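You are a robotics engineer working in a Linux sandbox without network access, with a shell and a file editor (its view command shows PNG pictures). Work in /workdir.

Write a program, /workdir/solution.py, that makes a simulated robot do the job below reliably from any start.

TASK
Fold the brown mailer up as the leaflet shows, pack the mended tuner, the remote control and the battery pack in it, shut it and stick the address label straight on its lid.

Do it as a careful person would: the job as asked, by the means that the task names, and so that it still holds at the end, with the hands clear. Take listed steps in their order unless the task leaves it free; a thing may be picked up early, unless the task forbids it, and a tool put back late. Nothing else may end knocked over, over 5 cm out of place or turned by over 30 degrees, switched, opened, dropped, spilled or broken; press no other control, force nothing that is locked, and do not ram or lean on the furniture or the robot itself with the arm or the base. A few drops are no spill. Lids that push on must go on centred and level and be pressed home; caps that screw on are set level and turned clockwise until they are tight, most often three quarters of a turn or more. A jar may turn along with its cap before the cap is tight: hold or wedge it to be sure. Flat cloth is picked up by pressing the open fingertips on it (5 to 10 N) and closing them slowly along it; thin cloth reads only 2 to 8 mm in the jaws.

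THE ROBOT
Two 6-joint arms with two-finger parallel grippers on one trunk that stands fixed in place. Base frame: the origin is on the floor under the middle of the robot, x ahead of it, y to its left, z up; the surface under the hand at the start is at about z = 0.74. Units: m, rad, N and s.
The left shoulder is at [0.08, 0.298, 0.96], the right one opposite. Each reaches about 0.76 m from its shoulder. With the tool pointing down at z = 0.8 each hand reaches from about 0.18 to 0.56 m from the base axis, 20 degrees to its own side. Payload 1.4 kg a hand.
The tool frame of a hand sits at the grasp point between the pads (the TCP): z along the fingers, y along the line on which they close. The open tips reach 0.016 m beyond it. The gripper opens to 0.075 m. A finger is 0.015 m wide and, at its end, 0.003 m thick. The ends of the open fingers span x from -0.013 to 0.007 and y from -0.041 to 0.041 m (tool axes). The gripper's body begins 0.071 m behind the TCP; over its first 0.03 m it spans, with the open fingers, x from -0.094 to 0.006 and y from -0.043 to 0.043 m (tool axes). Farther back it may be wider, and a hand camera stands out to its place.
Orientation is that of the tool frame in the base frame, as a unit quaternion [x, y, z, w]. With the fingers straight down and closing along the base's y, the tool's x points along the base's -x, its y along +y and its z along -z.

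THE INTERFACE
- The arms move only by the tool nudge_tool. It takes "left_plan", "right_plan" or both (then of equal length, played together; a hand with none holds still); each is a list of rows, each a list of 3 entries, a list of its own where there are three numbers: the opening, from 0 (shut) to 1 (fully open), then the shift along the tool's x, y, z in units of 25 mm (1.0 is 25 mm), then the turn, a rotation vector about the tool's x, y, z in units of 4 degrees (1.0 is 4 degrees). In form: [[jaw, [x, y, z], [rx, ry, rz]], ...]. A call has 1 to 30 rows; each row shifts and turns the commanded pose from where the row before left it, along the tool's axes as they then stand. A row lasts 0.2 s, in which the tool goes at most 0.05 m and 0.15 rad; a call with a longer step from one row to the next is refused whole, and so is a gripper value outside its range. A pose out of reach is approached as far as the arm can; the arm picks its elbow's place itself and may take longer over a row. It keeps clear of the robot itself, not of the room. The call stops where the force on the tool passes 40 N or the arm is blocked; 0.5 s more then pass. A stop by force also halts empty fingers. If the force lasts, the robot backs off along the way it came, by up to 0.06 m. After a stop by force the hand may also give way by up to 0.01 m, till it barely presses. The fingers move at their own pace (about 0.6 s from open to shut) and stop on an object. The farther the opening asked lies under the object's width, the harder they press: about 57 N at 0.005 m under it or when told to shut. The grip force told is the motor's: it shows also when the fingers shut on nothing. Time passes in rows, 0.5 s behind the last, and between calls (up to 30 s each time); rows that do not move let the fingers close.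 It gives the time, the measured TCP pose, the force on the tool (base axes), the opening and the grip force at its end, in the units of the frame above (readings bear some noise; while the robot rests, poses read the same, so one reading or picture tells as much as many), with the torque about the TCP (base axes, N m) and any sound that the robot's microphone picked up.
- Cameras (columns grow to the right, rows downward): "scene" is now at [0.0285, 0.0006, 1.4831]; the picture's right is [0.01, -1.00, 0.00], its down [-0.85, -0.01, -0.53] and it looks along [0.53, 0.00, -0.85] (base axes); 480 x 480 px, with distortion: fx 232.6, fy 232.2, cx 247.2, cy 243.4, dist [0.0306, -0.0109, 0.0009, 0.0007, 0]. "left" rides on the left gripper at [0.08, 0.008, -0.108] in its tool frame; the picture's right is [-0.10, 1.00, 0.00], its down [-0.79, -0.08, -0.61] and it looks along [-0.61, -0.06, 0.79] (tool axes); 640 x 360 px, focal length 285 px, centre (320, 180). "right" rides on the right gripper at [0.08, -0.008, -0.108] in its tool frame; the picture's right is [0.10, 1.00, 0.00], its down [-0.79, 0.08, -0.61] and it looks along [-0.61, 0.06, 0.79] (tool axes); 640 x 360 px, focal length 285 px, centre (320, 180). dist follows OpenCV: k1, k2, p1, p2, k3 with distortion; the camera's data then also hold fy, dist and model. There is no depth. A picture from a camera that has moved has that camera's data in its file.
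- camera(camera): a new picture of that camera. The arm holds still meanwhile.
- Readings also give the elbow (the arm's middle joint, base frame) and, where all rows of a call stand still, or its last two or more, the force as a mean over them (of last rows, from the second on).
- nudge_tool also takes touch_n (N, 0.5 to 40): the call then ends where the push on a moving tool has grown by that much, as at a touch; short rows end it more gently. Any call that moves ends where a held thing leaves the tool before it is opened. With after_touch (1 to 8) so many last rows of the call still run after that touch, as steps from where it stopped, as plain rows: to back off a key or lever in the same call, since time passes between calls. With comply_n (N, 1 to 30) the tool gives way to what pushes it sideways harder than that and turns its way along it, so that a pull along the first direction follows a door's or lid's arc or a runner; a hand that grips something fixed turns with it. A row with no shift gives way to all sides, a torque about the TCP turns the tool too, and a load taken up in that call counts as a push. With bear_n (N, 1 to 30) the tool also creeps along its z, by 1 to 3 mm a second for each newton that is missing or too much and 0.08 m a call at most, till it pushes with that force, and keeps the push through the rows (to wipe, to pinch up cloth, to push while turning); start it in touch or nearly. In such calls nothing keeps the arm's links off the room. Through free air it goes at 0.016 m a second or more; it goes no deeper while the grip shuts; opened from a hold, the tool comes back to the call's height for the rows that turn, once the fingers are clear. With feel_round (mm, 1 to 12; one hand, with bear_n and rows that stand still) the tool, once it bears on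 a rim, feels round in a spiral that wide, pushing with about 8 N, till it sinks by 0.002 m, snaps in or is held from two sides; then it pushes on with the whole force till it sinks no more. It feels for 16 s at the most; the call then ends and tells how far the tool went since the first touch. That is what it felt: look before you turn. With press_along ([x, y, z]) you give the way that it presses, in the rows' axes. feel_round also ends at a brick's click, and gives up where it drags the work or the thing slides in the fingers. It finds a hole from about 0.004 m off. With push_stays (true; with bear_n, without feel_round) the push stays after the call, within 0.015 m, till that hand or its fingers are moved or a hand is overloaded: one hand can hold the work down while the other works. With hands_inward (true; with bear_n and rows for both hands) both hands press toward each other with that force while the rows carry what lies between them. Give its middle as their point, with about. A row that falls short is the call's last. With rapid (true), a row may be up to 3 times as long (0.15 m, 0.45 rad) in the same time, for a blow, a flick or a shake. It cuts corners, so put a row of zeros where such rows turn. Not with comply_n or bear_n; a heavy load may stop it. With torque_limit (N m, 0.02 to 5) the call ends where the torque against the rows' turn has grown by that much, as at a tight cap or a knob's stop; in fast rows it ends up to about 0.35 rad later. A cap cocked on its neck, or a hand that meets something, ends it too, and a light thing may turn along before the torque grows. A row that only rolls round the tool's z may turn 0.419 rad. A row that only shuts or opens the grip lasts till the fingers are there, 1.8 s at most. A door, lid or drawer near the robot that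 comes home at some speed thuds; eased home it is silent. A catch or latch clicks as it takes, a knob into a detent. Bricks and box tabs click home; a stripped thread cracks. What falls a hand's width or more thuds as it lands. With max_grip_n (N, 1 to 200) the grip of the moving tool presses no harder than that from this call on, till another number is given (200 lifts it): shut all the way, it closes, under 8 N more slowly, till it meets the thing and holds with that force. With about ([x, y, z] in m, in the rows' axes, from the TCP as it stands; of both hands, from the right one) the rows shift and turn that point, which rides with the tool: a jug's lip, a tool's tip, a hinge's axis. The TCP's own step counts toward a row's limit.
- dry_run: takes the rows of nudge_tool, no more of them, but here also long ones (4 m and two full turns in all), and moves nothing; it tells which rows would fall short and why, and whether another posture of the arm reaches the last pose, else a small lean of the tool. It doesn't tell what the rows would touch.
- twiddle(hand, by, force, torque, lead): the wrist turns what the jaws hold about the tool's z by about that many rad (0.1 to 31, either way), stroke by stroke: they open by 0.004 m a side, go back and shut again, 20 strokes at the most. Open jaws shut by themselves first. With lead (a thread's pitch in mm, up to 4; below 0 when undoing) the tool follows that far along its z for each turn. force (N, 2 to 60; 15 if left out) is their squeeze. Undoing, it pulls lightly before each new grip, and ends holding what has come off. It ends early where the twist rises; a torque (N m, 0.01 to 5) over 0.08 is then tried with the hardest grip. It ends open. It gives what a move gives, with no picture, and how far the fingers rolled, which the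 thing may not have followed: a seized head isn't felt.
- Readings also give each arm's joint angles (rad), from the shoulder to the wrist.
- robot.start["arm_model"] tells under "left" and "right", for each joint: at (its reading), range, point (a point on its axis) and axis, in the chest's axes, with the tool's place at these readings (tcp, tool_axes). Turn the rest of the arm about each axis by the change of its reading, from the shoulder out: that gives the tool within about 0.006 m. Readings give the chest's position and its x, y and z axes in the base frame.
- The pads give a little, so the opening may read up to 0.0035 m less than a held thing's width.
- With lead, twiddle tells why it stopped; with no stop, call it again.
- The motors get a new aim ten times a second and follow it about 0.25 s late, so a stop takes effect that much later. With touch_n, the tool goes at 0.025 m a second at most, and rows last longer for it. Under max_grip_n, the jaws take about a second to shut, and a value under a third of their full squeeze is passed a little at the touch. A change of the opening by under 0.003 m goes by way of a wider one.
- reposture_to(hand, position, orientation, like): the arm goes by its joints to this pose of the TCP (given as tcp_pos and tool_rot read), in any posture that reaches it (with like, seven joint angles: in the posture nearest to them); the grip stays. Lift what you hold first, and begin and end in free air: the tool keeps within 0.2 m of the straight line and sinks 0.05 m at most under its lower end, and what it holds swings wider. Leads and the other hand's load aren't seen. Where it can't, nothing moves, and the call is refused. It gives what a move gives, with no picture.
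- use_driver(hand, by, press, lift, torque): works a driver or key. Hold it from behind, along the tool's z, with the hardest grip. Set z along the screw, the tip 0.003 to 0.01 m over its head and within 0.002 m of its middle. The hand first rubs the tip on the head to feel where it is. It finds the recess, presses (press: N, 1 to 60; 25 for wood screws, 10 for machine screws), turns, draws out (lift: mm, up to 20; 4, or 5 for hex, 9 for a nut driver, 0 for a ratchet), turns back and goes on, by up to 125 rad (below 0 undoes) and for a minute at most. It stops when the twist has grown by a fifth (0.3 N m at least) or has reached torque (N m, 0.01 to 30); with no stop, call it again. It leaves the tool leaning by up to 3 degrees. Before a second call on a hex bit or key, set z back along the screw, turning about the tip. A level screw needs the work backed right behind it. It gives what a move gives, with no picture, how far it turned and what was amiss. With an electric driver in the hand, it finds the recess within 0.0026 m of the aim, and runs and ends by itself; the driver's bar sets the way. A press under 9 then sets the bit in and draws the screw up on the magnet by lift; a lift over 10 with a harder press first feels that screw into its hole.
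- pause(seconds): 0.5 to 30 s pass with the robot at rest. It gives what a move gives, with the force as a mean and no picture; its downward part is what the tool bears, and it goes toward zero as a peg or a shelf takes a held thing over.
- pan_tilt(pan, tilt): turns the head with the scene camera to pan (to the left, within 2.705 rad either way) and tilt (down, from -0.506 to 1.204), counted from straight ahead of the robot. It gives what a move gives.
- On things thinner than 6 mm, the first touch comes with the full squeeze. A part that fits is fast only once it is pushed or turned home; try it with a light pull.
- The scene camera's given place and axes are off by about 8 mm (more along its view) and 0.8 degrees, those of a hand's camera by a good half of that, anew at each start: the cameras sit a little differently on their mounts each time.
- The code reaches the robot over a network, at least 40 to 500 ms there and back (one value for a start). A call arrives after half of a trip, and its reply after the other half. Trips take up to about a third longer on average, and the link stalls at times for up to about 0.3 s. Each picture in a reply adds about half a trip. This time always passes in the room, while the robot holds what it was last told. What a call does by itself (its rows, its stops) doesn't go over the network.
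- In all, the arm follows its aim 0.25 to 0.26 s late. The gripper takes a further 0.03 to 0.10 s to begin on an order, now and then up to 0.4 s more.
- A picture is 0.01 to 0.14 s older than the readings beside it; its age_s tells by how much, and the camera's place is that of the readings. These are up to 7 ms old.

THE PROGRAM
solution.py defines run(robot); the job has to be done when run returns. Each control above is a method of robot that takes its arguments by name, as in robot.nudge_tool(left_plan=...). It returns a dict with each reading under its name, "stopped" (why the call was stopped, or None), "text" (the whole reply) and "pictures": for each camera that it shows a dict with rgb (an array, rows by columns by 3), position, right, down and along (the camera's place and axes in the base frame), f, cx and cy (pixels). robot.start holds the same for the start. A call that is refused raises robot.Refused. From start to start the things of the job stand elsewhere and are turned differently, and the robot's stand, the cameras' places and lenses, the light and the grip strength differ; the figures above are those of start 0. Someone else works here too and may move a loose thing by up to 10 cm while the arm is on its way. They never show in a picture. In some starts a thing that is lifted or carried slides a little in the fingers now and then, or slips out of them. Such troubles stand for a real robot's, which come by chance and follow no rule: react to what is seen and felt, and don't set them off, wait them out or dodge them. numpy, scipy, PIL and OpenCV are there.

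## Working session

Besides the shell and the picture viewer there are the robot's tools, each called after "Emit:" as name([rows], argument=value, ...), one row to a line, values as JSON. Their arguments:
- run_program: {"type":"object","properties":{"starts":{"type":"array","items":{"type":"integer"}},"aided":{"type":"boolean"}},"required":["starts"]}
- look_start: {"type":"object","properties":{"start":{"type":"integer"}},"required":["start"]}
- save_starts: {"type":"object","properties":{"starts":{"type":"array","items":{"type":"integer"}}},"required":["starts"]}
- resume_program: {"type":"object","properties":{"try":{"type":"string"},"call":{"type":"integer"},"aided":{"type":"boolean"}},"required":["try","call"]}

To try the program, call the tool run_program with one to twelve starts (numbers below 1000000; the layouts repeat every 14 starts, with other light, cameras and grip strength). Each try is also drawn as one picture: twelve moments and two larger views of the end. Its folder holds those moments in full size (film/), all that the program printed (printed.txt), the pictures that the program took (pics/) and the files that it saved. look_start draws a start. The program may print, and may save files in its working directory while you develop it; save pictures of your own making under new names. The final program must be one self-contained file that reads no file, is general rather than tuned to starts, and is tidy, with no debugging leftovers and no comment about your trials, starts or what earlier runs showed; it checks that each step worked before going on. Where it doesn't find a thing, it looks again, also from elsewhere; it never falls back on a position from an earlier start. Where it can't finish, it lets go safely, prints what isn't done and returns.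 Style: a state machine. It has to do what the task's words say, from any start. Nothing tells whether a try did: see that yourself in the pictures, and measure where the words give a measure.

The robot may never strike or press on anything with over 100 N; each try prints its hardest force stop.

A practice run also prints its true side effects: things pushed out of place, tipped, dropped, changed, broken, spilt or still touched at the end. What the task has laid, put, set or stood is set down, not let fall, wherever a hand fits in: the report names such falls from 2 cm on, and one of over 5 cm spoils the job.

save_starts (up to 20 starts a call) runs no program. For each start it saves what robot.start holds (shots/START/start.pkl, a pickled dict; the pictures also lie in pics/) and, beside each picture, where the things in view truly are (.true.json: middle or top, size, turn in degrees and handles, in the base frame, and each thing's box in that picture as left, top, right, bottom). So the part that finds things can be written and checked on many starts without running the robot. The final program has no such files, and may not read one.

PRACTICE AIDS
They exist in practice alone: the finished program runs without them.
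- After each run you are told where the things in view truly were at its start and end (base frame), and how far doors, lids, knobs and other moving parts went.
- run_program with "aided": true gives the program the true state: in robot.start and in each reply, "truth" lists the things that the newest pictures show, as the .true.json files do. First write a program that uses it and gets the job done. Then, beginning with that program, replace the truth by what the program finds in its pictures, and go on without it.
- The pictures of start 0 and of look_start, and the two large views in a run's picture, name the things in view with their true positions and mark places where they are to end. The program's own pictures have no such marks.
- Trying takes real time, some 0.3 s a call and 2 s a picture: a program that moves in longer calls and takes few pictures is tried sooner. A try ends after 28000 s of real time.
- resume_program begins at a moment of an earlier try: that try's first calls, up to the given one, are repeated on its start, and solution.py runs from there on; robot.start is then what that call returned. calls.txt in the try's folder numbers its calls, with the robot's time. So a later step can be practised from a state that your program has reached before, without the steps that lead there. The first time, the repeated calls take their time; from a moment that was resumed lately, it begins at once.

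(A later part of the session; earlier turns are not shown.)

```bash
cd /workdir && cat src/c_blank.py && cat mock.py lib.py clear.py
```

```text
# ---------------------------------------------------------------- the flat blank
# The mailer's own axes: u from the front wall to the lid, v to the left, origin under the middle of its floor.

CARD = 0.003
SLOT = 0.0045


def crease_list():
    """The creases, cuts and slots of the flat blank: two ends and the width of the dark band."""
    lines = [((u, -half), (u, half), 0.006) for u, half in ((-0.064, 0.096), (0.064, 0.096), (0.1377, 0.088), (0.262, 0.084))]
    for s in (1, -1):
        lines += [((-0.058, s * 0.103), (0.058, s * 0.103), 0.006), ((-0.056, s * 0.18), (0.056, s * 0.18), 0.012),
                  ((-0.126, s * 0.1002), (-0.072, s * 0.1002), 0.006), ((0.072, s * 0.1002), (0.126, s * 0.1002), 0.006),
                  ((0.146, s * 0.092), (0.254, s * 0.092), 0.006)]
        for t in (1, -1):
            lines += [((t * 0.0662, s * 0.11), (t * 0.0662, s * 0.154), 0.002), ((t * 0.022, s * 0.0968), (t * 0.045, s * 0.0968), SLOT)]
    return lines


def crease_pieces(length):
    """The creases cut in short pieces: middles, directions, widths."""
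    pieces = []
    for a, b, width in crease_list():
        a, b = vec(*a, CARD), vec(*b, CARD)
        n = max(1, round(np.linalg.norm(b - a) / length))
        pieces += [(a + (b - a) * (i + 0.5) / n, unit(b - a), width) for i in range(n)]
    return [np.array(column) for column in zip(*pieces)]


class Frame:
    def __init__(self, origin, yaw):
        self.o, self.yaw, self.R = np.array(origin, float), yaw, rot(Z, yaw)

    def out(self, points):
        return self.o + np.asarray(points, float) @ self.R.T

    def into(self, points):
        return (np.asarray(points, float) - self.o) @ self.R


def brownness(rgb):
    """Where a picture shows card or wood."""
    r, g, b = cv2.GaussianBlur(rgb, (0, 0), 1.0).astype(np.float32).transpose(2, 0, 1) + 1
    return (r > 1.25 * b) & (r > 1.02 * g) & (g > 1.1 * b) & (r > 55)


def log_grey(view):
    """Log brightness; not a number where the picture is not brown."""
    grey = np.log(view.rgb.astype(np.float32) @ np.float32([0.35, 0.55, 0.1]) + 4)
    grey[~ndimage.binary_erosion(ndimage.binary_closing(brownness(view.rgb), iterations=3))] = np.nan
    return grey


def darkness_map(view, frame, us, vs, step):
    """Narrow dark bands, seen from above on a grid in a frame."""
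    u, v = np.meshgrid(np.arange(*us, step), np.arange(*vs, step), indexing="ij")
    points = frame.out(np.stack([u, v, np.full_like(u, CARD)], -1))
    grey = view.warp(points, log_grey(view))
    known = np.isfinite(grey) & view.inside(view.project(points), 2)
    grey, weight = np.where(known, grey, 0).astype(np.float32), known.astype(np.float32)

    def blur(size):
        return cv2.GaussianBlur(grey, (0, 0), size / step) / (cv2.GaussianBlur(weight, (0, 0), size / step) + 1e-6)

    return np.clip(blur(0.006) - blur(0.002), -0.03, 0.03) * weight


def match_creases(view, near, reach, turns):
    """The blank's frame by a search within reach of near, and how well the creases match there."""
    step, us, vs = 0.002, vec(-0.13, 0.28), vec(-0.2, 0.2)
    shape = (len(np.arange(*us, step)), len(np.arange(*vs, step)))
    drawn, card = np.zeros(shape, np.float32), np.zeros(shape, np.float32)

    def cell(p):
        return round((p[1] - vs[0]) / step), round((p[0] - us[0]) / step)

    for a, b, width in crease_list():
        cv2.line(drawn, cell(a), cell(b), 1.0, max(2, round(width / step) - 1))
    for a, b in (((-0.125, -0.14), (0.125, 0.14)), ((-0.055, -0.2), (0.055, 0.2)), ((0.1, -0.1), (0.28, 0.1))):
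        cv2.rectangle(card, cell(a), cell(b), 1.0, -1)
    pattern = (cv2.GaussianBlur(drawn, (0, 0), 1.2) - cv2.GaussianBlur(drawn, (0, 0), 3.5)) * card
    best = (-1.0, near)
    for turn in turns:
        frame = Frame(near.o, near.yaw + turn)
        dark = darkness_map(view, frame, us + [-reach, reach], vs + [-reach, reach], step)
        energy = cv2.matchTemplate(dark * dark, card, cv2.TM_CCORR) + 2e-5 * card.sum()
        score = cv2.matchTemplate(dark, pattern, cv2.TM_CCORR) / np.sqrt(energy * (pattern ** 2).sum())
        i, j = np.unravel_index(score.argmax(), score.shape)
        if score[i, j] > best[0]:
            best = (score[i, j], Frame(frame.out([i * step - reach, j * step - reach, 0]), frame.yaw))
    return best[1], best[0]


def find_creases(view, frame, reach, length=0.02):
    """Pieces of crease near where a frame puts them: their middles and directions, and the pixels where they are seen."""
    middles, ways, widths = crease_pieces(length)
    across = np.abs(np.cross(Z, ways))
    step = 0.0005
    offsets = np.arange(-reach - 0.024, reach + 0.0241, step)
    along = np.linspace(-0.45, 0.45, 15) * length
    points = frame.out(middles[:, None, None] + along[None, :, None, None] * ways[:, None, None]
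                       + offsets[None, None, :, None] * across[:, None, None])
    flat = points.reshape(-1, len(offsets), 3)
    grey = np.where(view.inside(view.project(flat), 2), view.warp(flat, log_grey(view)), np.nan)
    dips = []
    for width, profile in zip(widths, grey.reshape(points.shape[:3]).mean(1)):
        gap = round((0.5 * width + 0.002) / step)
        smooth = ndimage.gaussian_filter1d(profile, 0.2 * width / step, truncate=2)
        before, after = np.roll(smooth, gap) - smooth, np.roll(smooth, -gap) - smooth
        dip = np.nan_to_num((before + after) / 2 - 0.25 * np.maximum(np.abs(before - after) - 0.1, 0), nan=-1)
        dips.append(dip / 0.06 * (dip < 0.25) if width > 0.005 else dip / 0.1)
    dips = np.array(dips)
    guess = np.zeros(len(dips))
    if reach > 0.004:
        votes = np.clip(dips - 0.2, 0, np.where(widths > 0.005, 1, 2)[:, None])
        for axis in (0, 1):
            group = across[:, axis] > 0.5
            guess[group] = best_shear(votes[group], middles[group], offsets, reach)
    near = np.where(np.abs(offsets - guess[:, None]) <= min(reach, 0.004), dips, -1)
    rows, k = np.arange(len(near)), near.argmax(1).clip(1, len(offsets) - 2)
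    good = (near[rows, k] > 0.4) & (np.minimum(near[rows, k - 1], near[rows, k + 1]) > 0) & (widths != SLOT)
    return middles[good], ways[good], view.project(frame.out(middles + offsets[k, None] * across))[good]


def best_shear(votes, middles, offsets, reach):
    """The offsets, linear over the blank, that collect the most votes."""
    step = offsets[1] - offsets[0]
    weight = votes.max(1) + 1e-6
    places = middles[:, :2] - np.average(middles[:, :2], 0, weight)
    slopes = np.linspace(-1, 1, 17) * min(0.08, 4 * reach)
    a, b, c = np.meshgrid(slopes, slopes, np.arange(-reach, reach, 2 * step), indexing="ij")
    trials = np.c_[a.ravel(), b.ravel()] @ places.T + c.reshape(-1, 1)
    index = np.rint((trials - offsets[0]) / step).astype(int).clip(0, len(offsets) - 1)
    return trials[votes[np.arange(len(votes)), index].sum(1).argmax()]


def line_misses(view, frame, seen, p=None, R=None):
    """By how many pixels the seen pieces lie beside their lines."""
    middles, ways, pixels = seen
    a = view.project(frame.out(middles), p, R)
    d = view.project(frame.out(middles + 0.002 * ways), p, R) - a
    return (d[:, 0] * (pixels - a)[:, 1] - d[:, 1] * (pixels - a)[:, 0]) / (np.linalg.norm(d, axis=1) + 1e-9)


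# ---------------------------------------------------------------- the arms' true geometry

class HandView(View):
    """A hand camera's picture, placed by the arm's corrected geometry."""

    def __init__(self, picture, arm):
        super().__init__(picture)
        p, R, _ = arm.fk(arm.q)
        self.arm, self.q, self.width = arm, arm.q - PLAY * arm.way, arm.width
        self.on_tool = R.T @ (self.p - p), R.T @ self.R
        self.place()

    def mounted(self):
        return self.on_tool[0] + self.arm.mount[:3], expm(self.arm.mount[3:]) @ self.on_tool[1]

    def place(self):
        p, R, _ = self.arm.true_fk(self.q)
        place, axes = self.mounted()
        self.p, self.R = p + R @ place, R @ axes


def finger_corners(width):
    return np.array([[0.0065, s * (width / 2 + 0.0012), 0.0] for s in (1, -1)])


def find_fingertips(views):
    """Pixels of the two fingers' corners, from pictures with the same opening."""
    view = views[0]
    grey = np.percentile([v.rgb[..., 0] for v in views], 70, axis=0).astype(np.float32)
    found = []
    for x, y in view.project(finger_corners(view.width), *view.mounted()).astype(int):
        patch = cv2.resize(grey[y - 20:y + 20, x - 20:x + 20], None, fx=4, fy=4, interpolation=cv2.INTER_CUBIC)
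        labels, _ = ndimage.label(patch < (np.percentile(patch, 2) + np.percentile(patch, 70)) / 2)
        rows, columns = np.nonzero(labels == np.bincount(labels[labels > 0]).argmax())
        top = rows < rows.min() + 6
        found.append((vec(columns[top].mean() + 0.5, rows.min()) / 4 - 0.5) + [x - 20, y - 20])
    return np.array(found)


def fit_arms(views, frame, tips):
    """Fits the arms' errors and the blank's frame to the creases and fingertips seen; gives the frame."""
    first = {view.arm: view for view in views}

    def apply(x):
        for arm, errors in zip(first, x[3:].reshape(len(first), -1)):
            if not np.array_equal(errors, arm.errors):
                arm.set_errors(errors.copy())
                for view in views:
                    if view.arm is arm:
                        view.place()
        blank = Frame(frame.o + [x[0], x[1], 0], frame.yaw + np.degrees(x[2]))
        return blank, np.concatenate([line_misses(view, blank, view.seen) for view in views])

    def misses(x):
        out = [apply(x)[1] * weights, x[:3] / [0.03, 0.03, 0.05]]
        for arm, view in first.items():
            out.append((arm.errors - ERROR_GUESS) / ERROR_SPREAD)
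            if arm in tips:
                out.append(2 * (view.project(finger_corners(view.width), *view.mounted()) - tips[arm]).ravel())
        return np.concatenate(out)

    x, weights = np.concatenate([np.zeros(3)] + [arm.errors for arm in first]), 0.4
    for scale in (20.0, 4.0, 2.0, 1.5, 1.5):
        x = newton_step(misses, x)
        blank, missed = apply(x)
        weights = 0.4 / np.sqrt(1 + (missed / scale) ** 4)
    for arm in first:
        arm.goal = Pose(*arm.true_fk(arm.q_goal)[:2], arm.goal.jaw)
    return blank
"""Kinematic stand-in for the robot: catches crashes and reach problems offline."""
import sys, pickle, json, runpy, os, numpy as np
from scipy.spatial.transform import Rotation as Rot
sys.path.insert(0,'/workdir/src')
import kin
class Mock:
    class Refused(Exception): pass
    def __init__(s,n):
        s.start=pickle.load(open(f'/workdir/shots/{n}/start.pkl','rb'))
        T={}
        for c in ['scene','left','right']:
            for t in json.load(open(f'/workdir/shots/{n}/pics/000_{c}.true.json'))['things']: T[t['name']]=t
        s.truth=list(T.values()); s.start['truth']=s.truth
        s.K={h:kin.Kin(s.start,h) for h in('left','right')}
        s.q={h:k.q0.copy() for h,k in s.K.items()}; s.qc={h:k.q0.copy() for h,k in s.K.items()}
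        s.c={h:k.fk(k.q0) for h,k in s.K.items()}; s.w={h:0.075 for h in s.K}; s.t=0; s.calls=0
    def adopt(s,j):
        s.j=j;s.truth=[]
        for h,a in j.arms.items():
            s.q[h]=a.q.copy();s.qc[h]=a.q.copy();s.c[h]=(a.sent.p.copy(),a.sent.R.copy())
    def rep(s):
        r={'stopped':None,'text':'t: 0','t':s.t,'truth':s.truth,'pictures':{}}
        for h in s.K:
            r[h+'_joint angles']=list(np.insert(s.q[h],2,0)); r[h+'_gripper_width']=s.w[h]; r[h+'_ft_force']=[0,0,0]; r[h+'_torque']=[0,0,0]; r[h+'_gripper_force']=0
            p,R=s.K[h].fk(s.q[h]); r[h+'_tcp_pos']=list(p); r[h+'_tool_rot']=list(Rot.from_matrix(R).as_quat())
        return r
    def nudge_tool(s,**kw):
        s.calls+=1
        n=max(len(kw.get(h+'_plan',[])) for h in s.K);assert n<=30;worst={}
        for i in range(n):
            for h in s.K:
                if not kw.get(h+'_plan'): continue
                j,d,w=kw[h+'_plan'][i]
                d=np.array(d)*0.025;w=np.radians(np.array(w)*4)
                assert np.linalg.norm(d)<=0.05 and np.linalg.norm(w)<=0.15 and 0<=j<=1
                p,R=s.c[h]; s.c[h]=(p+R@d,R@Rot.from_rotvec(w).as_matrix()); s.w[h]=j*0.075
                s.qc[h],e=s.K[h].ik(*s.c[h],s.qc[h],8)
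                f=np.array([0.005,0.0165+0.016*np.sin(s.qc[h][1]),0.0175,0.015,0.0125,0.0125])
                s.q[h]=np.clip(s.q[h],s.qc[h]-f,s.qc[h]+f)
            for k,v in s.margins(kw,i==n-1).items(): worst[k]=min(v,worst.get(k,1))
        w=' '.join(f'{k}:{v*1000:.0f}' for k,v in worst.items() if v<0.02)
        if w: s.say('   !! margin',w)
        s.t+=0.2*n+0.9
        for h in s.K: s.q[h]=s.j.arms[h].q_goal.copy()
        return s.rep()
    def margins(s,kw,last):
        S={};o={};D=lambda a,b:np.linalg.norm(a[:,None]-b,axis=2).min()
        slab=lambda v:np.hypot(np.maximum(v[:,0]-0.15,0),np.maximum(np.maximum(v[:,2]-0.89,0.81-v[:,2]),0)).min()
        def sk(h,q):
            p,R,pts,_=s.K[h].fk(q,True)
            return (np.vstack([np.linspace(pts[i],pts[i+1],12) for i in (2,3,4)]),np.linspace(pts[5],p,8),(p+R@[0.085,0,-0.119])[None])
        for h in s.K:
            S[h]=sk(h,s.qc[h]);o[h[0]+'body']=min(slab(S[h][0])-0.068,slab(S[h][2])-0.03)
        P=[(S['left'],S['right'])]+[(S[h],sk(k,s.j.arms[k].q_goal)) for h,k in (('left','right'),('right','left')) if kw.get(h+'_plan') and (last or not kw.get(k+'_plan'))]
        o['arms']=min(D(a[0],b[0]) for a,b in P)-0.1;o['hand-arm']=min(min(D(a[0],b[1]),D(a[1],b[0])) for a,b in P)-0.09;o['cam-arm']=min(min(D(a[0],b[2]),D(a[2],b[0])) for a,b in P)-0.06
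        return o
    def pause(s,seconds): s.t+=seconds; return s.rep()
    def reposture_to(s,**k): return s.rep()
    def pan_tilt(s,**k): return s.rep()
    def camera(s,camera): return {'stopped':None,'text':'taken','truth':s.truth,'pictures':{camera:s.start['pictures'][camera]}}
if __name__=='__main__':
    np.seterr(all="ignore")
    os.makedirs('/tmp/mock',exist_ok=True); os.chdir('/tmp/mock')
    m=Mock(int(sys.argv[1])); g={'__name__':'sol'}; exec(compile(open('/workdir/solution.py').read(),'/workdir/solution.py','exec'),g)
    def measure(j):
        t=g['TR']['brown mailer'];j.box=g['Frame']([*t['centre'][:2],.74],t['yaw']+90)
    g['Job'].measure_arms=measure; g['cal_report']=lambda j:0
    m.say=g['print'];init=g['Body'].__init__
    def hook(j,r): m.j=j;init(j,r)
    g['Body'].__init__=hook
    sys.path.insert(0,'/workdir');import clear
    mv=g['Body'].move;aims=g['Arm'].aims;rec={}
    def aims2(a,poses,lead):
        q=a.q_goal
        for p in poses: q=a.solve(p.p,p.R,q)[0];rec.setdefault(a,[]).append((q,p.jaw))
        return aims(a,poses,lead)
    def move(j,*k,**o):
        rec.clear();r=mv(j,*k,**o);n=max(len(v) for v in rec.values());worst=(99,)
        for i in sorted(set(list(range(0,n,2))+[n-1])):
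            st=[rec[a][i] if a in rec else (a.q_goal,a.goal.jaw) for a in j.arms.values()]
            if np.linalg.norm(np.subtract(*[a.fk(q)[0] for a,(q,w) in zip(j.arms.values(),st)]))>0.4: continue
            c=clear.near(*[{k:v[::2] for k,v in clear.armparts(a,q,w).items()} for a,(q,w) in zip(j.arms.values(),st)],0.025)
            if c: worst=min(worst,c[0]+(f'{i+1}/{n}',))
        if worst[0]<99: m.say('   !! hands',*worst)
        return r
    g['Body'].move=move;g['Arm'].aims=aims2
    if 'resume(robot' in open('/workdir/solution.py').read().split('def run(')[-1]: m.start['truth']=[]
    g['run'](m)
    print('time',round(m.t),'calls',m.calls); out=[]
    for l in open('log.txt'):
        if '!!' in l: out.append(l.strip()[3:60].replace('margin ',''))
        elif out: print(l.split(':')[0].strip()[:30],'<-','; '.join(out));out=[]
    if out: print('end <-','; '.join(out))
"""offline access to the program's code: from lib import *"""
import os,sys
os.makedirs('/tmp/lib',exist_ok=True); _d=os.getcwd(); os.chdir('/tmp/lib')
import glob as _g
_src=''.join(open(f).read() for f in sorted(_g.glob('/workdir/src/[a-z]_*.py'))+['/workdir/src/dev.py'])
exec(compile(_src,'src','exec')); os.chdir(_d); print=_print
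def save(img,name='/workdir/v/a.png'):
    if os.path.exists(name): os.remove(name)
    cv2.imwrite(name,np.ascontiguousarray(img[...,::-1]) if img.ndim==3 else img)
def grid(ims,cols):
    h=max(i.shape[0] for i in ims);w=max(i.shape[1] for i in ims);rows=-(-len(ims)//cols)
    o=np.zeros((rows*h,cols*w,3),np.uint8)
    for k,i in enumerate(ims):
        if i.ndim==2:i=np.dstack([i]*3)
        o[k//cols*h:k//cols*h+i.shape[0],k%cols*w:k%cols*w+i.shape[1]]=i
    return o
import json
def shot(n):
    st=pickle.load(open(f'/workdir/shots/{n}/start.pkl','rb'));T={}
    for c in ['scene','left','right']:
        for t in json.load(open(f'/workdir/shots/{n}/pics/000_{c}.true.json'))['things']: T[t['name']]=t
    t=T['brown mailer'];return st,T,Frame([*t['centre'][:2],0.74],t['yaw']+90)
def topview(v,B,us,vs,step,z=0.0):
    u,w=np.meshgrid(np.arange(us[1],us[0],-step),np.arange(vs[1],vs[0],-step),indexing='ij')
    return v.warp(B.out(np.stack([u,w,np.full_like(u,z)],-1))).copy()
"""offline clearance tool"""
from lib import *
from scipy.spatial import cKDTree
def fill(poly,step):
    poly=np.array(poly,float);lo,hi=poly.min(0),poly.max(0)
    g=np.stack(np.meshgrid(np.arange(lo[0],hi[0]+1e-9,step),np.arange(lo[1],hi[1]+1e-9,step)),-1).reshape(-1,2)
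    c=(poly*1e4).astype(np.float32)
    g=g[[cv2.pointPolygonTest(c,(float(a*1e4),float(b*1e4)),False)>=0 for a,b in g]]
    e=[np.linspace(a,b,int(np.linalg.norm(b-a)/step*1.5)+2) for a,b in zip(poly,np.roll(poly,-1,0))]
    return np.vstack([g]+e)
def boxpts(lo,hi,step=0.006):
    ax=[np.linspace(a,b,max(2,int((b-a)/step)+1)) for a,b in zip(lo,hi)]
    g=np.stack(np.meshgrid(*ax),-1).reshape(-1,3)
    return g[(np.isclose(g,lo)|np.isclose(g,hi)).any(1)]
def cyl(a,b,r,step=0.007):
    a,b=np.array(a,float),np.array(b,float);w=unit(b-a);e=unit(np.cross(w,[0.3,0.5,0.81]));f=np.cross(w,e)
    t=np.linspace(0,2*np.pi,max(4,int(2*np.pi*r/step)),endpoint=False);ring=np.outer(np.cos(t),e)+np.outer(np.sin(t),f)
    return np.vstack([p+r*ring for p in np.linspace(a,b,int(np.linalg.norm(b-a)/step)+2)]+[p+k*r*ring for p in (a,b) for k in (0.33,0.66)])
_F=fill(np.array([(6,0),(-6,0),(-40,37),(-60,51),(-94,62),(-94,75),(6,75)])/1000,0.003)
def handparts(jaw):
    o={}
    for s,n in ((1,'f+'),(-1,'f-')):
        o[n]=np.vstack([np.c_[_F[:,0],s*(jaw/2+k*(0.003+0.27*_F[:,1])),-_F[:,1]] for k in (0,0.5,1)])
    o['plate']=boxpts((-0.094,-0.043,-0.1),(0.006,0.043,-0.075))
    o['motor']=cyl((-0.044,0,-0.1),(-0.044,0,-0.215),0.029)
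    o['cam']=np.vstack([boxpts((0.07,-0.02,-0.15),(0.102,0.02,-0.118)),cyl((-0.015,0,-0.138),(0.07,0,-0.138),0.004)])
    return o
def armparts(arm,q,jaw):
    p,R,J=arm.true_fk(q);o={k:p+v@R.T for k,v in handparts(jaw).items()}
    Rr,t=np.eye(3),np.zeros(3);pts=[];qq=q+arm.offset
    for i in range(6):
        pt=Rr@arm.points[i]+t;pts.append(pt);Rr=Rr@expm(arm.axes[i]*(qq[i]-arm.q0[i]));t=pt-Rr@arm.points[i]
    w=p+R@vec(-0.044,0,-0.185);a4=J[3:,3];p4=pts[3]+a4*(a4@(w-pts[3]));p3=pts[2]+a4*(a4@(w-pts[2]));d=unit(p4-w)
    o['wrist']=np.vstack([cyl(w+0.03*d,p4,0.03),cyl(p4-0.035*a4,p4+0.035*a4,0.033)]);o['fore']=cyl(p4,p3,0.03,0.012)
    return o
_P={k:np.c_[f,np.full(len(f),CARD/2)] for k,v in PANELS.items() for f in [fill(v[3][:,:2],0.003)]}
def boxparts(B,folds): return {(k if isinstance(k,str) else k[0]+'+-'[k[1]<0]):B.out(folded(k,folds,v)) for k,v in _P.items()}
def near(A,Bp,limit):
    out=[]
    for kb,b in Bp.items():
        T=cKDTree(b)
        for ka,a in A.items():
            d=T.query(a,distance_upper_bound=limit)[0].min()
            if d<limit: out.append((round(d*1000),ka,kb))
    return sorted(out)
def report(tag,B,folds,key,limit=0.012,skip=()):
    parts={};s=tag;W=[]
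    for arm,pose in key.items():
        q,miss=arm.solve(pose.p,pose.R)
        if miss>0.002:
            for q0 in ([0,.55,1.5,.9,1.57,0],[0,.8,1.7,-.5,1.57,0]):
                q2,m2=arm.solve(pose.p,pose.R,np.array(q0,float))
                if m2<miss-0.001:q,miss=q2,m2;s+=' JUMP'
        arm.q_goal=q;A=parts[arm]=armparts(arm,q,pose.jaw)
        s+=f' | {arm.hand[0]} q{np.degrees(q).round().astype(int)}'+(f' MISS{miss*1000:.0f}' if miss>0.002 else '')
        s+=''.join(f' {a}/{b}:{d}' for d,a,b in near(A,boxparts(B,folds),limit) if not(a[0]=='f' and a!='fore' and b in skip))
        for k,v in A.items():
            z=v[:,2].min()-TABLE
            if z<(0.025 if k not in('f+','f-') else -0.001): s+=f' {k}/table:{z*1000:.0f}'
        w=pose.p+pose.R@vec(-0.044,0,-0.185);c=pose.p+pose.R@vec(0.085,0,-0.135);W.append((w,c))
        if w[0]<0.26: s+=f' wrist@{w[0]*1000:.0f},{w[2]*1000:.0f}'
        if c[0]<0.21: s+=f' cam@{c[0]*1000:.0f},{c[2]*1000:.0f}'
    if len(parts)==2:
        n=near(*parts.values(),0.03);N=np.linalg.norm
        if N(W[0][0]-W[1][0])<0.19: s+=f' ww{N(W[0][0]-W[1][0])*1000:.0f}'
        cw=min(N(W[0][0]-W[1][1]),N(W[0][1]-W[1][0]))
        if cw<0.13: s+=f' cw{cw*1000:.0f}'
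        if n:s+=f' || hands {n[0]}'
    print(s)
def nominal():
    st=pickle.load(open('/workdir/shots/12/start.pkl','rb'));return Arm(st,'left'),Arm(st,'right')
def on(B,panel,folds,p,R,jaw=0.003):
    Rp,t=placement(panel,folds);return Pose(B.out(Rp@vec(*p)+t),B.R@Rp@R,jaw)
```

```bash
cd /workdir && for r in 041 042 043 044; do echo "#### $r"; awk '/^def retrack/{f=1} f{c++} c>5' runs/${r}_start12/solution.py; cat runs/${r}_start12/log.txt; done; ls runs/046_start12 runs/046_start12/film
```

```text
#### 041
def ear(j,A,t,wall,ph,r=0.04,load=1.0,jaw=0.0):
    s=A.side;name='front' if t<0 else 'back'
    Rp,sh=placement((name+' ear',s),{name:wall,(name+' ear',s):ph})
    p=Rp@vec(t*0.108,s*(0.1005+r),-0.003)+sh
    return j.at(p,ori(-s*(80 if t<0 else 88),48),jaw,load*crease_moment(max(ph,0),0.067)/r*Rp[:,2])
def run(robot):
    j=resume(robot,'039_start12',116)
    L,R=j.left,j.right;retrack(j)
    def edge(deg,pitch,along,tilt,jaw,lag,beyond=0,down=0):
        Rp=rot(Y,-tilt)@ori(90,pitch)
        ray,n=vec(-cosd(deg),0,sind(deg)),vec(sind(deg),0,cosd(deg))
        return j.at(vec(-0.064,-0.04,0)+(0.073+beyond)*ray-lag*Z,Rp,jaw,crease_moment(deg,0.2)/0.073*n-along*ray-down*Z,np.sign(-Rp[0,1]))
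    j.move({R:edge(0,0,0,35,0.04,-0.012,0.008)});j.move({R:edge(0,0,0,35,0.04,-0.001,0.006)},speed=0.02)
    j.move({R:edge(0,0,3,35,0.04,-0.002,-0.003)},{R:edge(10,0,5,35,0.04,0.008,-0.005)},{R:edge(25,5,5,35,0.04,0.01,-0.006)},speed=0.04);show(j,'25')
    j.move({R:edge(42,10,4,30,0.04,0.011,-0.004)},{R:edge(55,15,3,22,0.04,0.013,-0.003)},speed=0.06);show(j,'55')
    j.move({R:edge(70,28,2,12,0.03,0.018)},{R:edge(88,38,1,3,0.025,0.026)},speed=0.06);show(j,'88')
    hold=j.at((-0.064,-0.04,0.047),ori(90,38),0,(3,0,0))
    j.move({R:hold},rest=4,max_grip_n=60);show(j,f'pinch {R.width}')
    if R.width<0.001 and not hasattr(robot,'adopt'): return
    j.move({R:hold.but(push=(0,0,-8))});j.let_up(L,0.06);show(j,'holder off')
    j.move({L:j.at((-0.02,0.19,0.07),ori(-85,48))},{L:ear(j,L,-1,90,-15,0.09,0)},{L:ear(j,L,-1,90,-25,0.045)},speed=0.15);j.look();retrack(j);show(j,'ready')
    j.move(*[{L:ear(j,L,-1,90,ph)} for ph in (0,30,60,90,120)],speed=0.05);show(j,'ear')
    j.move(*[{L:ear(j,L,-1,90,ph,load=l)} for ph,l in ((90,0.5),(60,0))],{L:j.at((0,0.19,0.045),ori(-85,48))},{L:ear(j,L,1,76,-15,0.09,0)},{L:ear(j,L,1,76,-30,0.047)});retrack(j);show(j,'ready')
    j.move(*[{L:ear(j,L,1,w,ph)} for w,ph in ((77,0),(79,30),(80,60),(78,90),(76,120))],speed=0.05);show(j,'ear')
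    j.move(*[{L:ear(j,L,1,76,ph,load=l)} for ph,l in ((90,0.5),(60,0))],{L:j.at((0,0.19,0.05),ori(-85,48))});j.look();show(j,'done')
#119 257s 25: box(475,-16,741) y0 t0 F=17 B=75 Lid=2 lfe=1 lbe=-9 lw=1 | l(10,44,5)e(1,-1,1)r(-1,-0,-0)F(0,-0,17) r(-106,-40,25)e(2,0,-4)r(-0,-0,-0)F(-3,4,-4)
#120 258s 55: box(476,-17,741) y1 t0 F=41 B=75 Lid=2 lfe=1 lbe=-9 lw=1 | l(11,44,5)e(2,-1,1)r(-1,-0,-0)F(-0,-0,16) r(-89,-39,46)e(-3,1,-6)r(0,1,0)F(-5,0,-4)
#121 261s 88: box(477,-16,741) y1 t0 F=91 B=75 Lid=2 lfe=1 lbe=-9 rbe=-9 lw=1 | l(10,44,4)e(2,-1,0)r(-1,-0,-0)F(0,-0,16) r(-44,-35,54)e(10,5,6)r(1,-2,0)F(-7,-1,1)
#122 263s pinch 0.0026: box(478,-16,741) y2 t0 F=89 B=75 Lid=2 lfe=1 lbe=-9 lw=1 | l(11,44,4)e(2,-1,0)r(-1,-0,-0)F(0,-1,16) r(-55,-36,53)e(9,4,6)r(1,-2,1)F(-5,-4,3)
#124 267s holder off: box(478,-16,741) y2 t0 F=89 B=75 Lid=2 lfe=1 lbe=-9 lw=1 | l(9,43,67)e(0,-2,3)r(-1,1,-0)F(-0,0,-2) r(-59,-37,50)e(5,3,3)r(1,-1,1)F(-0,-2,14)
#126 270s ready: box(478,-16,741) y2 t0 F=88 B=75 lfe=1 lbe=-9 rbe=-9 | l(-86,139,44)e(1,-2,-1)r(-0,0,-0)F(-3,1,1) r(-65,-35,50)e(4,3,3)r(1,-1,1)F(1,-1,13)
#127 274s ear: box(479,-17,741) y1 t0 F=88 B=75 lfe=143 lbe=-9 lw=1 | l(-38,73,46)e(-11,-11,1)r(-2,2,-2)F(-3,3,1) r(-65,-36,50)e(5,3,3)r(1,-1,1)F(0,-1,13)
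#128 278s ready: box(482,-21,741) y-1 t0 F=88 B=75 lfe=73 lbe=-9 lw=5 | l(92,164,39)e(3,15,1)r(0,0,2)F(3,6,-1) r(-66,-35,50)e(6,2,3)r(1,-1,-0)F(1,0,11)
#129 282s ear: box(483,-22,742) y-2 t0 F=88 B=72 Lid=2 lfe=73 lbe=-9 lw=114 | l(50,73,61)e(11,-11,8)r(-2,-3,-1)F(-6,2,0) r(-65,-36,50)e(6,2,3)r(1,-1,-1)F(1,-1,12)
#131 284s done: box(483,-22,741) y-2 t0 F=88 B=73 lfe=73 lbe=-9 lw=58 | l(2,190,48)e(2,-0,-2)r(0,-0,-0)F(5,0,-1) r(-65,-36,50)e(6,2,3)r(1,-1,-1)F(1,-1,13)
#### 042
def side(s,lean,pitch): return rot(X,-s*lean)@ori(0,pitch)
def ear(j,A,t,wall,ph,r=0.04,load=1.0,jaw=0.0):
    s=A.side;name='front' if t<0 else 'back'
    Rp,sh=placement((name+' ear',s),{name:wall,(name+' ear',s):ph})
    p=Rp@vec(t*0.1,s*(0.1005+r),-0.005)+sh
    return j.at(p,ori(-s*80,48) if t<0 else side(s,68,5),jaw,0.6*load*crease_moment(max(ph,0),0.067)/r*Rp[:,2])
def run(robot):
    j=resume(robot,'041_start12',127)
    L,R=j.left,j.right
    j.move(*[{L:ear(j,L,-1,90,ph,load=l)} for ph,l in ((90,0.5),(60,0))],{L:j.at((-0.04,0.2,0.06),side(1,68,5))});retrack(j)
    def hold(down,tip=0):
        T=rot(Y,tip);h=vec(0.064,0,0)
        return j.at(h+T@(vec(-0.064,-0.038,0.049)-h),T@ori(90,38),0,(1.5,0,-down))
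    j.move({R:hold(2)});j.box=Frame([0.41,-0.02,TABLE],0);j.move({R:hold(2)},speed=0.06);j.move({R:hold(8)});retrack(j);show(j,'moved')
    j.move({L:j.at((0.07,0.185,0.04),side(1,68,5))},{L:ear(j,L,1,76,-28,0.085,0)},{L:ear(j,L,1,76,-35,0.045)});show(j,'ready')
    j.move(*[{L:ear(j,L,1,w,ph)} for w,ph in ((77,0),(79,30),(80,60),(78,90),(76,120))],speed=0.05);show(j,'ear')
    j.move(*[{L:ear(j,L,1,76,ph,load=l)} for ph,l in ((90,0.5),(60,0))],{L:j.at((0.02,0.19,0.05),side(1,60,15))},{L:j.at((-0.02,0.272,0.03),side(1,50,20))});retrack(j)
    j.move({R:hold(2,14),L:j.at((-0.02,0.272,0.007),side(1,50,20))},speed=0.05);j.look();show(j,'lifted')
    j.move({L:j.at((-0.02,0.235,0.007),side(1,50,20))},speed=0.05);show(j,'under')
    def roll(al,be,a,b,gap=0,load=1):
        f={('outer',1):al,('top',1):be/2,('inner',1):be/2}
        Lp=folded(('inner',1),f,(0,0.1833+b,-0.0015));Tp=folded(('outer',1),f,(0,0.1766-a,-gap))
        d=Tp-Lp;lean=np.degrees(np.arctan2(-d[2],d[1]))
        print('  roll',al,be,round(lean),round(np.linalg.norm(d),3))
        return j.at((Lp+Tp)/2,side(1,lean,25),np.linalg.norm(d),load*vec(0,-2,0))
    def single(al,be,b,lean,jaw):
        f={('outer',1):al,('top',1):be/2,('inner',1):be/2}
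        return j.at(folded(('inner',1),f,(0,0.1833+b,-0.003)),side(1,lean,25),jaw,1.5*placement(('inner',1),f)[0][:,2],-1)
    j.move({R:hold(10),L:single(10,5,0.042,55,0)},{L:single(30,25,0.042,65,0.02)},speed=0.05);show(j,'30')
    j.move({L:single(45,45,0.042,72,0.05)},speed=0.05);show(j,'45');j.look(R)
    for k in ((70,62,0.02,0.042),(90,55,0.02,0.042),(90,90,0.022,0.045),(90,120,0.026,0.048),(90,150,0.035,0.048),(90,180,0.045,0.045)):
        j.move({L:roll(*k)},speed=0.04,max_grip_n=40);show(j,f'{k[:2]} w{L.width}');j.look(R)
    j.look()
#131 284s moved: box(438,-23,741) y0 t0 F=84 B=76 lfe=73 lbe=-9 lw=1 | l(-12,206,55)e(-5,0,-5)r(0,2,-0)F(-1,-0,1) r(-70,-35,50)e(20,0,1)r(0,-4,-0)F(-0,-2,10)
#132 287s ready: box(438,-23,741) y0 t0 F=84 B=76 lfe=73 lbe=-9 lw=1 | l(103,132,30)e(0,-2,1)r(-0,-1,-0)F(6,1,-2) r(-69,-34,51)e(20,1,2)r(0,-4,-0)F(-1,-1,11)
#133 291s ear: box(438,-23,742) y0 t0 F=84 B=102 Lid=2 lfe=73 lbe=13 lo=-1 lt=1 lw=1 | l(62,93,54)e(26,7,9)r(0,-5,2)F(-2,3,4) r(-70,-35,51)e(20,1,2)r(0,-4,-0)F(-0,-2,11)
#136 295s lifted: box(445,-21,754) y3 t11 F=90 B=80 Lid=2 lfe=73 lt=1 | l(-23,270,3)e(-3,-2,-4)r(-0,1,-0)F(1,1,2) r(-39,-37,75)e(10,1,-3)r(-0,-3,1)F(-6,-0,2)
#137 297s under: box(446,-27,754) y2 t10 F=91 B=78 Lid=2 lfe=73 | l(-15,243,5)e(5,8,-2)r(2,-1,1)F(2,4,-2) r(-38,-41,76)e(11,-3,-3)r(-0,-2,0)F(-6,-2,1)
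#138 300s 30: box(451,-34,741) y0 t0 F=86 B=78 lfe=73 lo=2 lt=51 li=12 lw=1 | l(-0,204,62)e(-0,1,-3)r(0,0,0)F(2,1,-3) r(-50,-49,51)e(14,-11,2)r(-2,-3,-1)F(3,-3,10)
#139 302s 45: box(451,-34,741) y0 t0 F=86 B=78 lfe=73 lo=2 lt=58 li=12 lw=1 | l(0,172,71)e(0,2,-7)r(0,1,1)F(1,4,1) r(-50,-49,50)e(14,-11,1)r(-2,-3,-1)F(2,-4,10)
  roll 70 62 70 0.063
#141 304s (70, 62) w0.0631: box(451,-34,741) y0 t0 F=86 B=78 lfe=73 lo=2 lt=122 li=8 lw=1 | l(1,110,84)e(1,-2,3)r(-0,-1,-0)F(-1,2,-2) r(-50,-49,50)e(14,-11,1)r(-2,-3,-1)F(2,-2,11)
  roll 90 55 55 0.064
#143 306s (90, 55) w0.064: box(451,-34,741) y0 t0 F=86 B=78 lfe=76 lo=2 lt=131 li=8 lw=1 | l(1,82,85)e(1,-3,4)r(-1,-0,-1)F(-2,2,-2) r(-50,-49,50)e(14,-11,1)r(-2,-3,-1)F(2,-3,10)
  roll 90 90 30 0.059
#145 309s (90, 90) w0.0594: box(451,-34,741) y0 t0 F=86 B=78 Lid=2 lfe=78 lo=1 lt=134 li=8 lw=1 | l(2,70,74)e(2,-9,6)r(-2,-0,-1)F(-3,2,1) r(-49,-49,50)e(15,-11,1)r(-2,-3,-2)F(1,-3,10)
  roll 90 120 9 0.051
#147 312s (90, 120) w0.0506: box(451,-34,741) y0 t0 F=86 B=78 Lid=2 lfe=79 lt=76 li=1 lw=1 | l(2,69,55)e(2,-11,2)r(-2,-0,-1)F(-3,1,-0) r(-50,-49,50)e(14,-11,1)r(-2,-3,-1)F(2,-2,12)
  roll 90 150 -6 0.035
#149 314s (90, 150) w0.0348: box(451,-34,741) y0 t0 F=86 B=78 lfe=83 lt=76 li=1 lw=1 | l(4,75,40)e(4,-12,2)r(-2,-1,-0)F(-4,3,1) r(-49,-49,51)e(15,-11,2)r(-2,-3,-1)F(1,-3,10)
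  roll 90 180 0 0.011
#151 315s (90, 180) w0.011: box(451,-34,741) y0 t0 F=86 B=78 lfe=82 lt=76 li=1 lw=1 | l(4,86,33)e(4,-13,3)r(-3,-1,-1)F(5,-4,-2) r(-49,-49,51)e(15,-11,2)r(-2,-3,-2)F(1,-3,11)
#### 043
def side(s,lean,pitch): return rot(X,-s*lean)@ori(0,pitch)
def ear(j,A,t,wall,ph,r=0.046,load=1.0,jaw=0.0):
    s=A.side;name='front' if t<0 else 'back'
    Rp,sh=placement((name+' ear',s),{name:wall,(name+' ear',s):ph})
    p=Rp@vec(t*0.082,s*(0.1005+r),-0.005)+sh;p[2]=max(p[2],0.018)
    return j.at(p,ori(-s*80,48) if t<0 else side(s,np.interp(ph,(0,90),(56,68)),np.interp(ph,(30,110),(5,30))),jaw,load*crease_moment(max(ph,0),0.067)/r*Rp[:,2])
def run(robot):
    j=resume(robot,'042_start12',131)
    L,R=j.left,j.right;retrack(j)
    def hold(down,tip=0,roll=0):
        T=rot(X,roll)@rot(Y,tip);h=vec(0.064,-0.103,0)
        return j.at(h+T@(vec(-0.066,-0.036,0.049)-h),T@ori(90,38),0,(1.0,0,-down))
    j.move({R:hold(8)})
    j.move({L:j.at((0.07,0.185,0.03),side(1,56,5))},{L:ear(j,L,1,76,-28,0.085,0)},{L:ear(j,L,1,76,-30,0.05)});retrack(j);show(j,'ready')
    j.move(*[{L:ear(j,L,1,w,ph)} for w,ph in ((80,0),(82,30),(80,60),(77,90),(75,115))],speed=0.05);show(j,'ear')
    j.move(*[{L:ear(j,L,1,76,ph,load=l)} for ph,l in ((90,0.5),(60,0))],{L:j.at((0.02,0.19,0.04),side(1,60,15))},{L:j.at((-0.02,0.272,0.03),side(1,50,20))});retrack(j)
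    j.move({R:hold(1,12,4),L:j.at((-0.02,0.272,0.009),side(1,50,20))},speed=0.05);j.look(L);show(j,'lifted')
    j.move({L:j.at((-0.02,0.23,0.009),side(1,50,20))},speed=0.05);show(j,'under')
    def roll(al,be,a,b,gap=0,load=1):
        f={('outer',1):al,('top',1):min(be,90),('inner',1):max(be-90,0)}
        Lp=folded(('inner',1),f,(0,0.1833+b,-0.0015));Tp=folded(('outer',1),f,(0,0.1766-a,-gap))
        d=Tp-Lp;lean=np.degrees(np.arctan2(-d[2],d[1]))
        return j.at((Lp+Tp)/2,side(1,lean,25),np.linalg.norm(d),load*vec(0,-2,0))
    def single(al,be,b,lean,jaw):
        f={('outer',1):al,('top',1):be}
        return j.at(folded(('inner',1),f,(0,0.1833+b,-0.003)),side(1,lean,25),jaw,1.2*placement(('inner',1),f)[0][:,2],-1)
    j.move({R:hold(8),L:single(12,0,0.042,55,0)},{L:single(40,0,0.04,62,0.02)},speed=0.05);show(j,'40');retrack(j)
    j.move({R:hold(8),L:single(70,0,0.038,68,0.05)},speed=0.05);show(j,'70');j.look(R)
    j.move({L:single(88,10,0.038,68,0.06)},speed=0.05);show(j,'88');j.look(R)
    for k in ((90,55,0.02,0.042),(90,90,0.022,0.045),(90,120,0.026,0.048),(90,150,0.035,0.048),(90,180,0.045,0.045)):
        j.move({L:roll(*k)},speed=0.04,max_grip_n=40);show(j,f'{k[:2]} w{L.width}');j.look(R)
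    j.look()
#133 287s ready: box(438,-23,741) y0 t0 F=90 B=76 lfe=73 lbe=-9 lw=1 | l(99,138,17)e(1,-2,-1)r(-0,-0,-0)F(8,1,-2) r(-63,-34,51)e(3,2,2)r(0,0,-0)F(-5,-0,10)
#134 291s ear: box(438,-23,741) y0 t0 F=90 B=82 lfe=73 lbe=109 lw=1 | l(26,87,29)e(-0,-0,-2)r(0,-0,0)F(1,0,2) r(-63,-34,51)e(3,2,2)r(0,0,0)F(-4,-1,10)
#137 296s lifted: box(447,-32,757) y-1 t10 F=90 B=78 lfe=73 rbe=-7 ro=2 | l(-17,271,7)e(3,-1,-2)r(0,-1,-0)F(-1,-1,4) r(-45,-44,77)e(8,-2,-2)r(-1,-2,-0)F(-6,-0,2)
#138 298s under: box(448,-34,756) y-1 t10 F=90 B=78 lfe=73 rbe=-7 ro=2 | l(-18,234,8)e(2,4,-1)r(1,-0,1)F(3,3,-2) r(-44,-46,77)e(9,-4,-2)r(-1,-2,-0)F(-4,-1,1)
#139 301s 40: box(453,-37,741) y-2 t0 F=86 B=75 lfe=74 lbe=55 lo=24 lt=14 li=12 | l(2,205,61)e(2,3,-5)r(1,0,1)F(4,2,-4) r(-54,-46,50)e(12,-10,1)r(-2,-2,-1)F(1,-3,9)
#140 303s 70: box(458,-39,741) y-3 t0 F=87 B=74 lfe=74 lbe=55 lo=20 lt=69 li=9 lw=1 | l(1,161,85)e(1,4,-3)r(0,1,1)F(-4,3,2) r(-61,-36,50)e(5,0,1)r(-1,-1,0)F(-5,0,12)
#142 306s 88: box(460,-41,741) y-3 t0 F=87 B=75 lfe=75 lbe=68 lo=20 lt=110 li=8 lw=1 | l(3,123,90)e(3,8,-2)r(0,-0,1)F(-0,7,4) r(-59,-38,50)e(7,-2,1)r(-1,-1,-0)F(-5,-0,11)
#144 308s (90, 55) w0.0642: box(464,-45,741) y-4 t0 F=87 B=74 lfe=90 lbe=104 lo=33 lt=114 li=6 lw=1 | l(9,88,96)e(9,3,16)r(-1,-2,0)F(-2,5,2) r(-56,-40,51)e(10,-4,2)r(-1,-1,-0)F(-4,-3,11)
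#146 310s (90, 90) w0.0592: box(464,-45,741) y-4 t0 F=87 B=74 lfe=87 lbe=101 lo=32 lt=114 li=6 lw=1 | l(11,77,86)e(11,-1,20)r(-1,-3,0)F(-6,6,9) r(-55,-40,51)e(11,-4,2)r(-1,-1,-0)F(-3,-1,10)
#148 312s (90, 120) w0.0517: box(464,-46,741) y-4 t0 F=88 B=74 lfe=81 lbe=94 lo=29 lt=115 li=6 lw=1 | l(12,80,74)e(12,1,23)r(0,-3,0)F(-6,6,9) r(-54,-39,51)e(12,-3,2)r(-1,-2,-0)F(-1,-1,11)
#150 314s (90, 150) w0.0359: box(464,-46,741) y-4 t0 F=88 B=75 lfe=90 lbe=90 lo=9 lt=140 li=8 lw=1 | l(7,90,40)e(7,3,3)r(1,-1,-1)F(-3,4,2) r(-55,-39,51)e(11,-3,2)r(-1,-2,-1)F(-3,-1,10)
#152 316s (90, 180) w0.0112: box(464,-46,741) y-4 t0 F=88 B=75 lfe=90 lbe=90 lo=3 lt=147 li=8 lw=1 | l(5,92,38)e(5,-7,8)r(-1,-1,-1)F(2,-0,1) r(-55,-39,51)e(11,-3,2)r(-1,-1,-1)F(-2,-1,12)
#### 044
def side(s,lean,pitch): return rot(X,-s*lean)@ori(0,pitch)
def ear(j,A,t,wall,ph,r=0.046,load=1.0,jaw=0.0):
    s=A.side;name='front' if t<0 else 'back'
    Rp,sh=placement((name+' ear',s),{name:wall,(name+' ear',s):ph})
    p=Rp@vec(t*0.082,s*(0.1005+r),-0.005)+sh;p[2]=max(p[2],0.018)
    return j.at(p,ori(-s*80,48) if t<0 else side(s,np.interp(ph,(0,90,115,150),(56,68,68,50)),np.interp(ph,(30,110,150),(5,30,50))),jaw,load*crease_moment(max(ph,0),0.067)/r*Rp[:,2])
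def run(robot):
    j=resume(robot,'043_start12',134)
    L,R=j.left,j.right;retrack(j)
    def hold(down,tip=0,roll=0,wall=90):
        T=rot(X,roll)@rot(Y,tip);h=vec(0.064,-0.103,0);W=rot(Y,wall-90)
        return j.at(h+T@(vec(-0.064,-0.036,0)+W@vec(0,0,0.049)-h),T@W@ori(90,38),0,(0,0,-down))
    j.move(*[{L:ear(j,L,1,w,ph)} for w,ph in ((75,135),(75,155))],speed=0.05);show(j,'ear')
    j.move(*[{L:ear(j,L,1,76,ph,load=l)} for ph,l in ((120,0.6),(90,0.2),(70,0))],{L:j.at((0.01,0.19,0.04),side(1,60,15))},{L:j.at((-0.02,0.272,0.03),side(1,50,20))});retrack(j);show(j,'off')
    j.move({R:hold(1,14,4,72),L:j.at((-0.02,0.272,0.009),side(1,50,20))},speed=0.05);show(j,'lifted')
    j.move({L:j.at((-0.02,0.23,0.009),side(1,50,20))},speed=0.05);show(j,'under')
    def roll(al,be,a,b,gap=0,load=1):
        f={('outer',1):al,('top',1):min(be,90),('inner',1):max(be-90,0)}
        Lp=folded(('inner',1),f,(0,0.1833+b,-0.0015));Tp=folded(('outer',1),f,(0,0.1766-a,-gap))
        d=Tp-Lp;lean=np.degrees(np.arctan2(-d[2],d[1]))
        return j.at((Lp+Tp)/2,side(1,lean,25),np.linalg.norm(d),load*vec(0,-3,0))
    def single(al,lean,r=0.058):
        f={('outer',1):al}
        return j.at(folded(('outer',1),f,(0,0.103+r,-0.004)),side(1,lean,25),0,2.5*placement(('outer',1),f)[0][:,2])
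    j.move({R:hold(8,wall=72),L:j.at((-0.01,0.215,0.018),side(1,55,20))},speed=0.05);retrack(j)
    j.move({R:hold(8,wall=72),L:single(20,55)},speed=0.05);show(j,'20')
    j.move({L:single(45,60)},speed=0.05);show(j,'45');j.look(R)
    j.move({L:single(68,65)},{L:single(90,68,0.054)},speed=0.05);show(j,'90');j.look(R)
    j.move({R:hold(8)},speed=0.05);show(j,'wall');retrack(j)
    for k in ((90,40,0.02,0.042),(90,90,0.022,0.045),(90,120,0.026,0.048),(90,150,0.035,0.048),(90,180,0.045,0.045)):
        j.move({L:roll(*k)},speed=0.04,max_grip_n=40);show(j,f'{k[:2]} w{L.width}');j.look(R)
    j.look()
#135 294s ear: box(438,-23,741) y0 t0 F=90 B=68 Lid=2 lfe=102 lbe=149 lw=1 | l(52,64,29)e(7,2,4)r(0,-1,1)F(-2,3,-2) r(-63,-35,51)e(3,1,2)r(0,0,0)F(-4,0,10)
#136 298s off: box(438,-23,741) y0 t0 F=90 B=69 lfe=73 rbe=-9 | l(-23,270,29)e(-3,-2,-1)r(-0,1,-0)F(4,0,-2) r(-62,-34,52)e(4,2,3)r(0,0,0)F(-5,-0,10)
#137 300s lifted: box(442,-34,758) y-1 t11 F=74 B=70 lfe=73 rbe=-4 ro=2 | l(-20,271,7)e(0,-1,-2)r(0,0,-0)F(-4,-2,1) r(-61,-46,80)e(3,-4,-4)r(-1,0,-0)F(3,2,-0)
#138 301s under: box(443,-34,758) y-1 t11 F=74 B=70 lfe=73 lbe=77 ro=2 | l(-20,232,10)e(0,2,1)r(0,-0,0)F(2,2,-2) r(-61,-46,80)e(3,-4,-4)r(-1,-0,-0)F(3,2,0)
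#140 306s 20: box(451,-52,742) y-5 t0 F=70 B=71 lfe=73 lbe=77 lo=19 lt=21 li=14 | l(6,166,25)e(6,6,9)r(-1,-0,1)F(-5,7,3) r(-75,-42,48)e(4,-6,2)r(-1,-0,-1)F(-1,-1,9)
#141 307s 45: box(451,-53,741) y-6 t0 F=70 B=71 lfe=73 lbe=77 lo=40 lt=6 li=3 lw=1 | l(5,152,48)e(5,4,9)r(-1,-1,0)F(4,5,-2) r(-74,-42,49)e(5,-6,2)r(-1,-1,-1)F(0,-0,9)
#143 309s 90: box(451,-53,741) y-6 t0 F=70 B=71 lfe=85 lbe=85 lo=78 lt=6 li=3 lw=1 | l(-3,106,56)e(-3,-2,1)r(-1,0,-0)F(0,3,3) r(-75,-43,48)e(4,-7,1)r(-1,-0,-1)F(-0,-0,9)
#145 312s wall: box(451,-53,741) y-6 t0 F=89 B=71 lfe=89 lbe=85 lo=78 lt=6 li=3 lw=1 | l(-3,106,55)e(-3,-2,-0)r(-1,0,-0)F(0,3,3) r(-58,-42,51)e(6,-6,2)r(-1,-0,-1)F(-5,-3,13)
#146 314s (90, 40) w0.0662: box(456,-59,741) y-7 t0 F=89 B=71 lfe=90 lbe=92 lo=90 lt=23 li=15 lw=1 | l(4,91,82)e(4,2,-2)r(1,-0,1)F(-0,2,-2) r(-61,-36,51)e(10,-9,2)r(-1,-0,-2)F(-4,-4,12)
#148 317s (90, 90) w0.0583: box(456,-59,741) y-7 t0 F=89 B=71 lfe=90 lbe=98 lo=90 lt=51 li=32 lw=1 | l(4,71,76)e(4,-6,11)r(-2,-1,-0)F(-5,5,5) r(-61,-36,51)e(10,-9,2)r(-1,-0,-2)F(-3,-4,11)
#150 319s (90, 120) w0.0515: box(456,-59,741) y-7 t0 F=89 B=71 lfe=90 lbe=94 lo=90 lt=34 li=76 lw=1 | l(6,70,66)e(6,-9,14)r(-2,-1,-0)F(-7,6,6) r(-61,-36,51)e(10,-9,2)r(-1,-0,-2)F(-2,-4,12)
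#152 321s (90, 150) w0.0405: box(456,-59,741) y-7 t0 F=89 B=72 lfe=98 lbe=92 lo=91 lt=19 li=105 lw=1 | l(6,76,62)e(6,-11,25)r(-5,-0,0)F(-8,11,10) r(-61,-36,51)e(10,-9,2)r(-1,-0,-2)F(-3,-4,12)
#154 323s (90, 180) w0.0317: box(456,-59,741) y-7 t0 F=89 B=72 lfe=90 lbe=90 lo=90 lt=15 li=109 lw=1 | l(5,79,64)e(5,-20,33)r(-4,-2,-1)F(-2,2,12) r(-61,-36,51)e(10,-9,2)r(-1,-0,-2)F(-3,-3,13)
runs/046_start12:
calls.txt
cks.pkl
film
film.png
log.txt
pics
printed.txt
solution.py

runs/046_start12/film:
00_287s.png
01_287s.png
02_303s.png
03_303s.png
04_303s.png
05_303s.png
06_321s.png
07_321s.png
08_321s.png
09_321s.png
10_334s.png
11_334s.png
```

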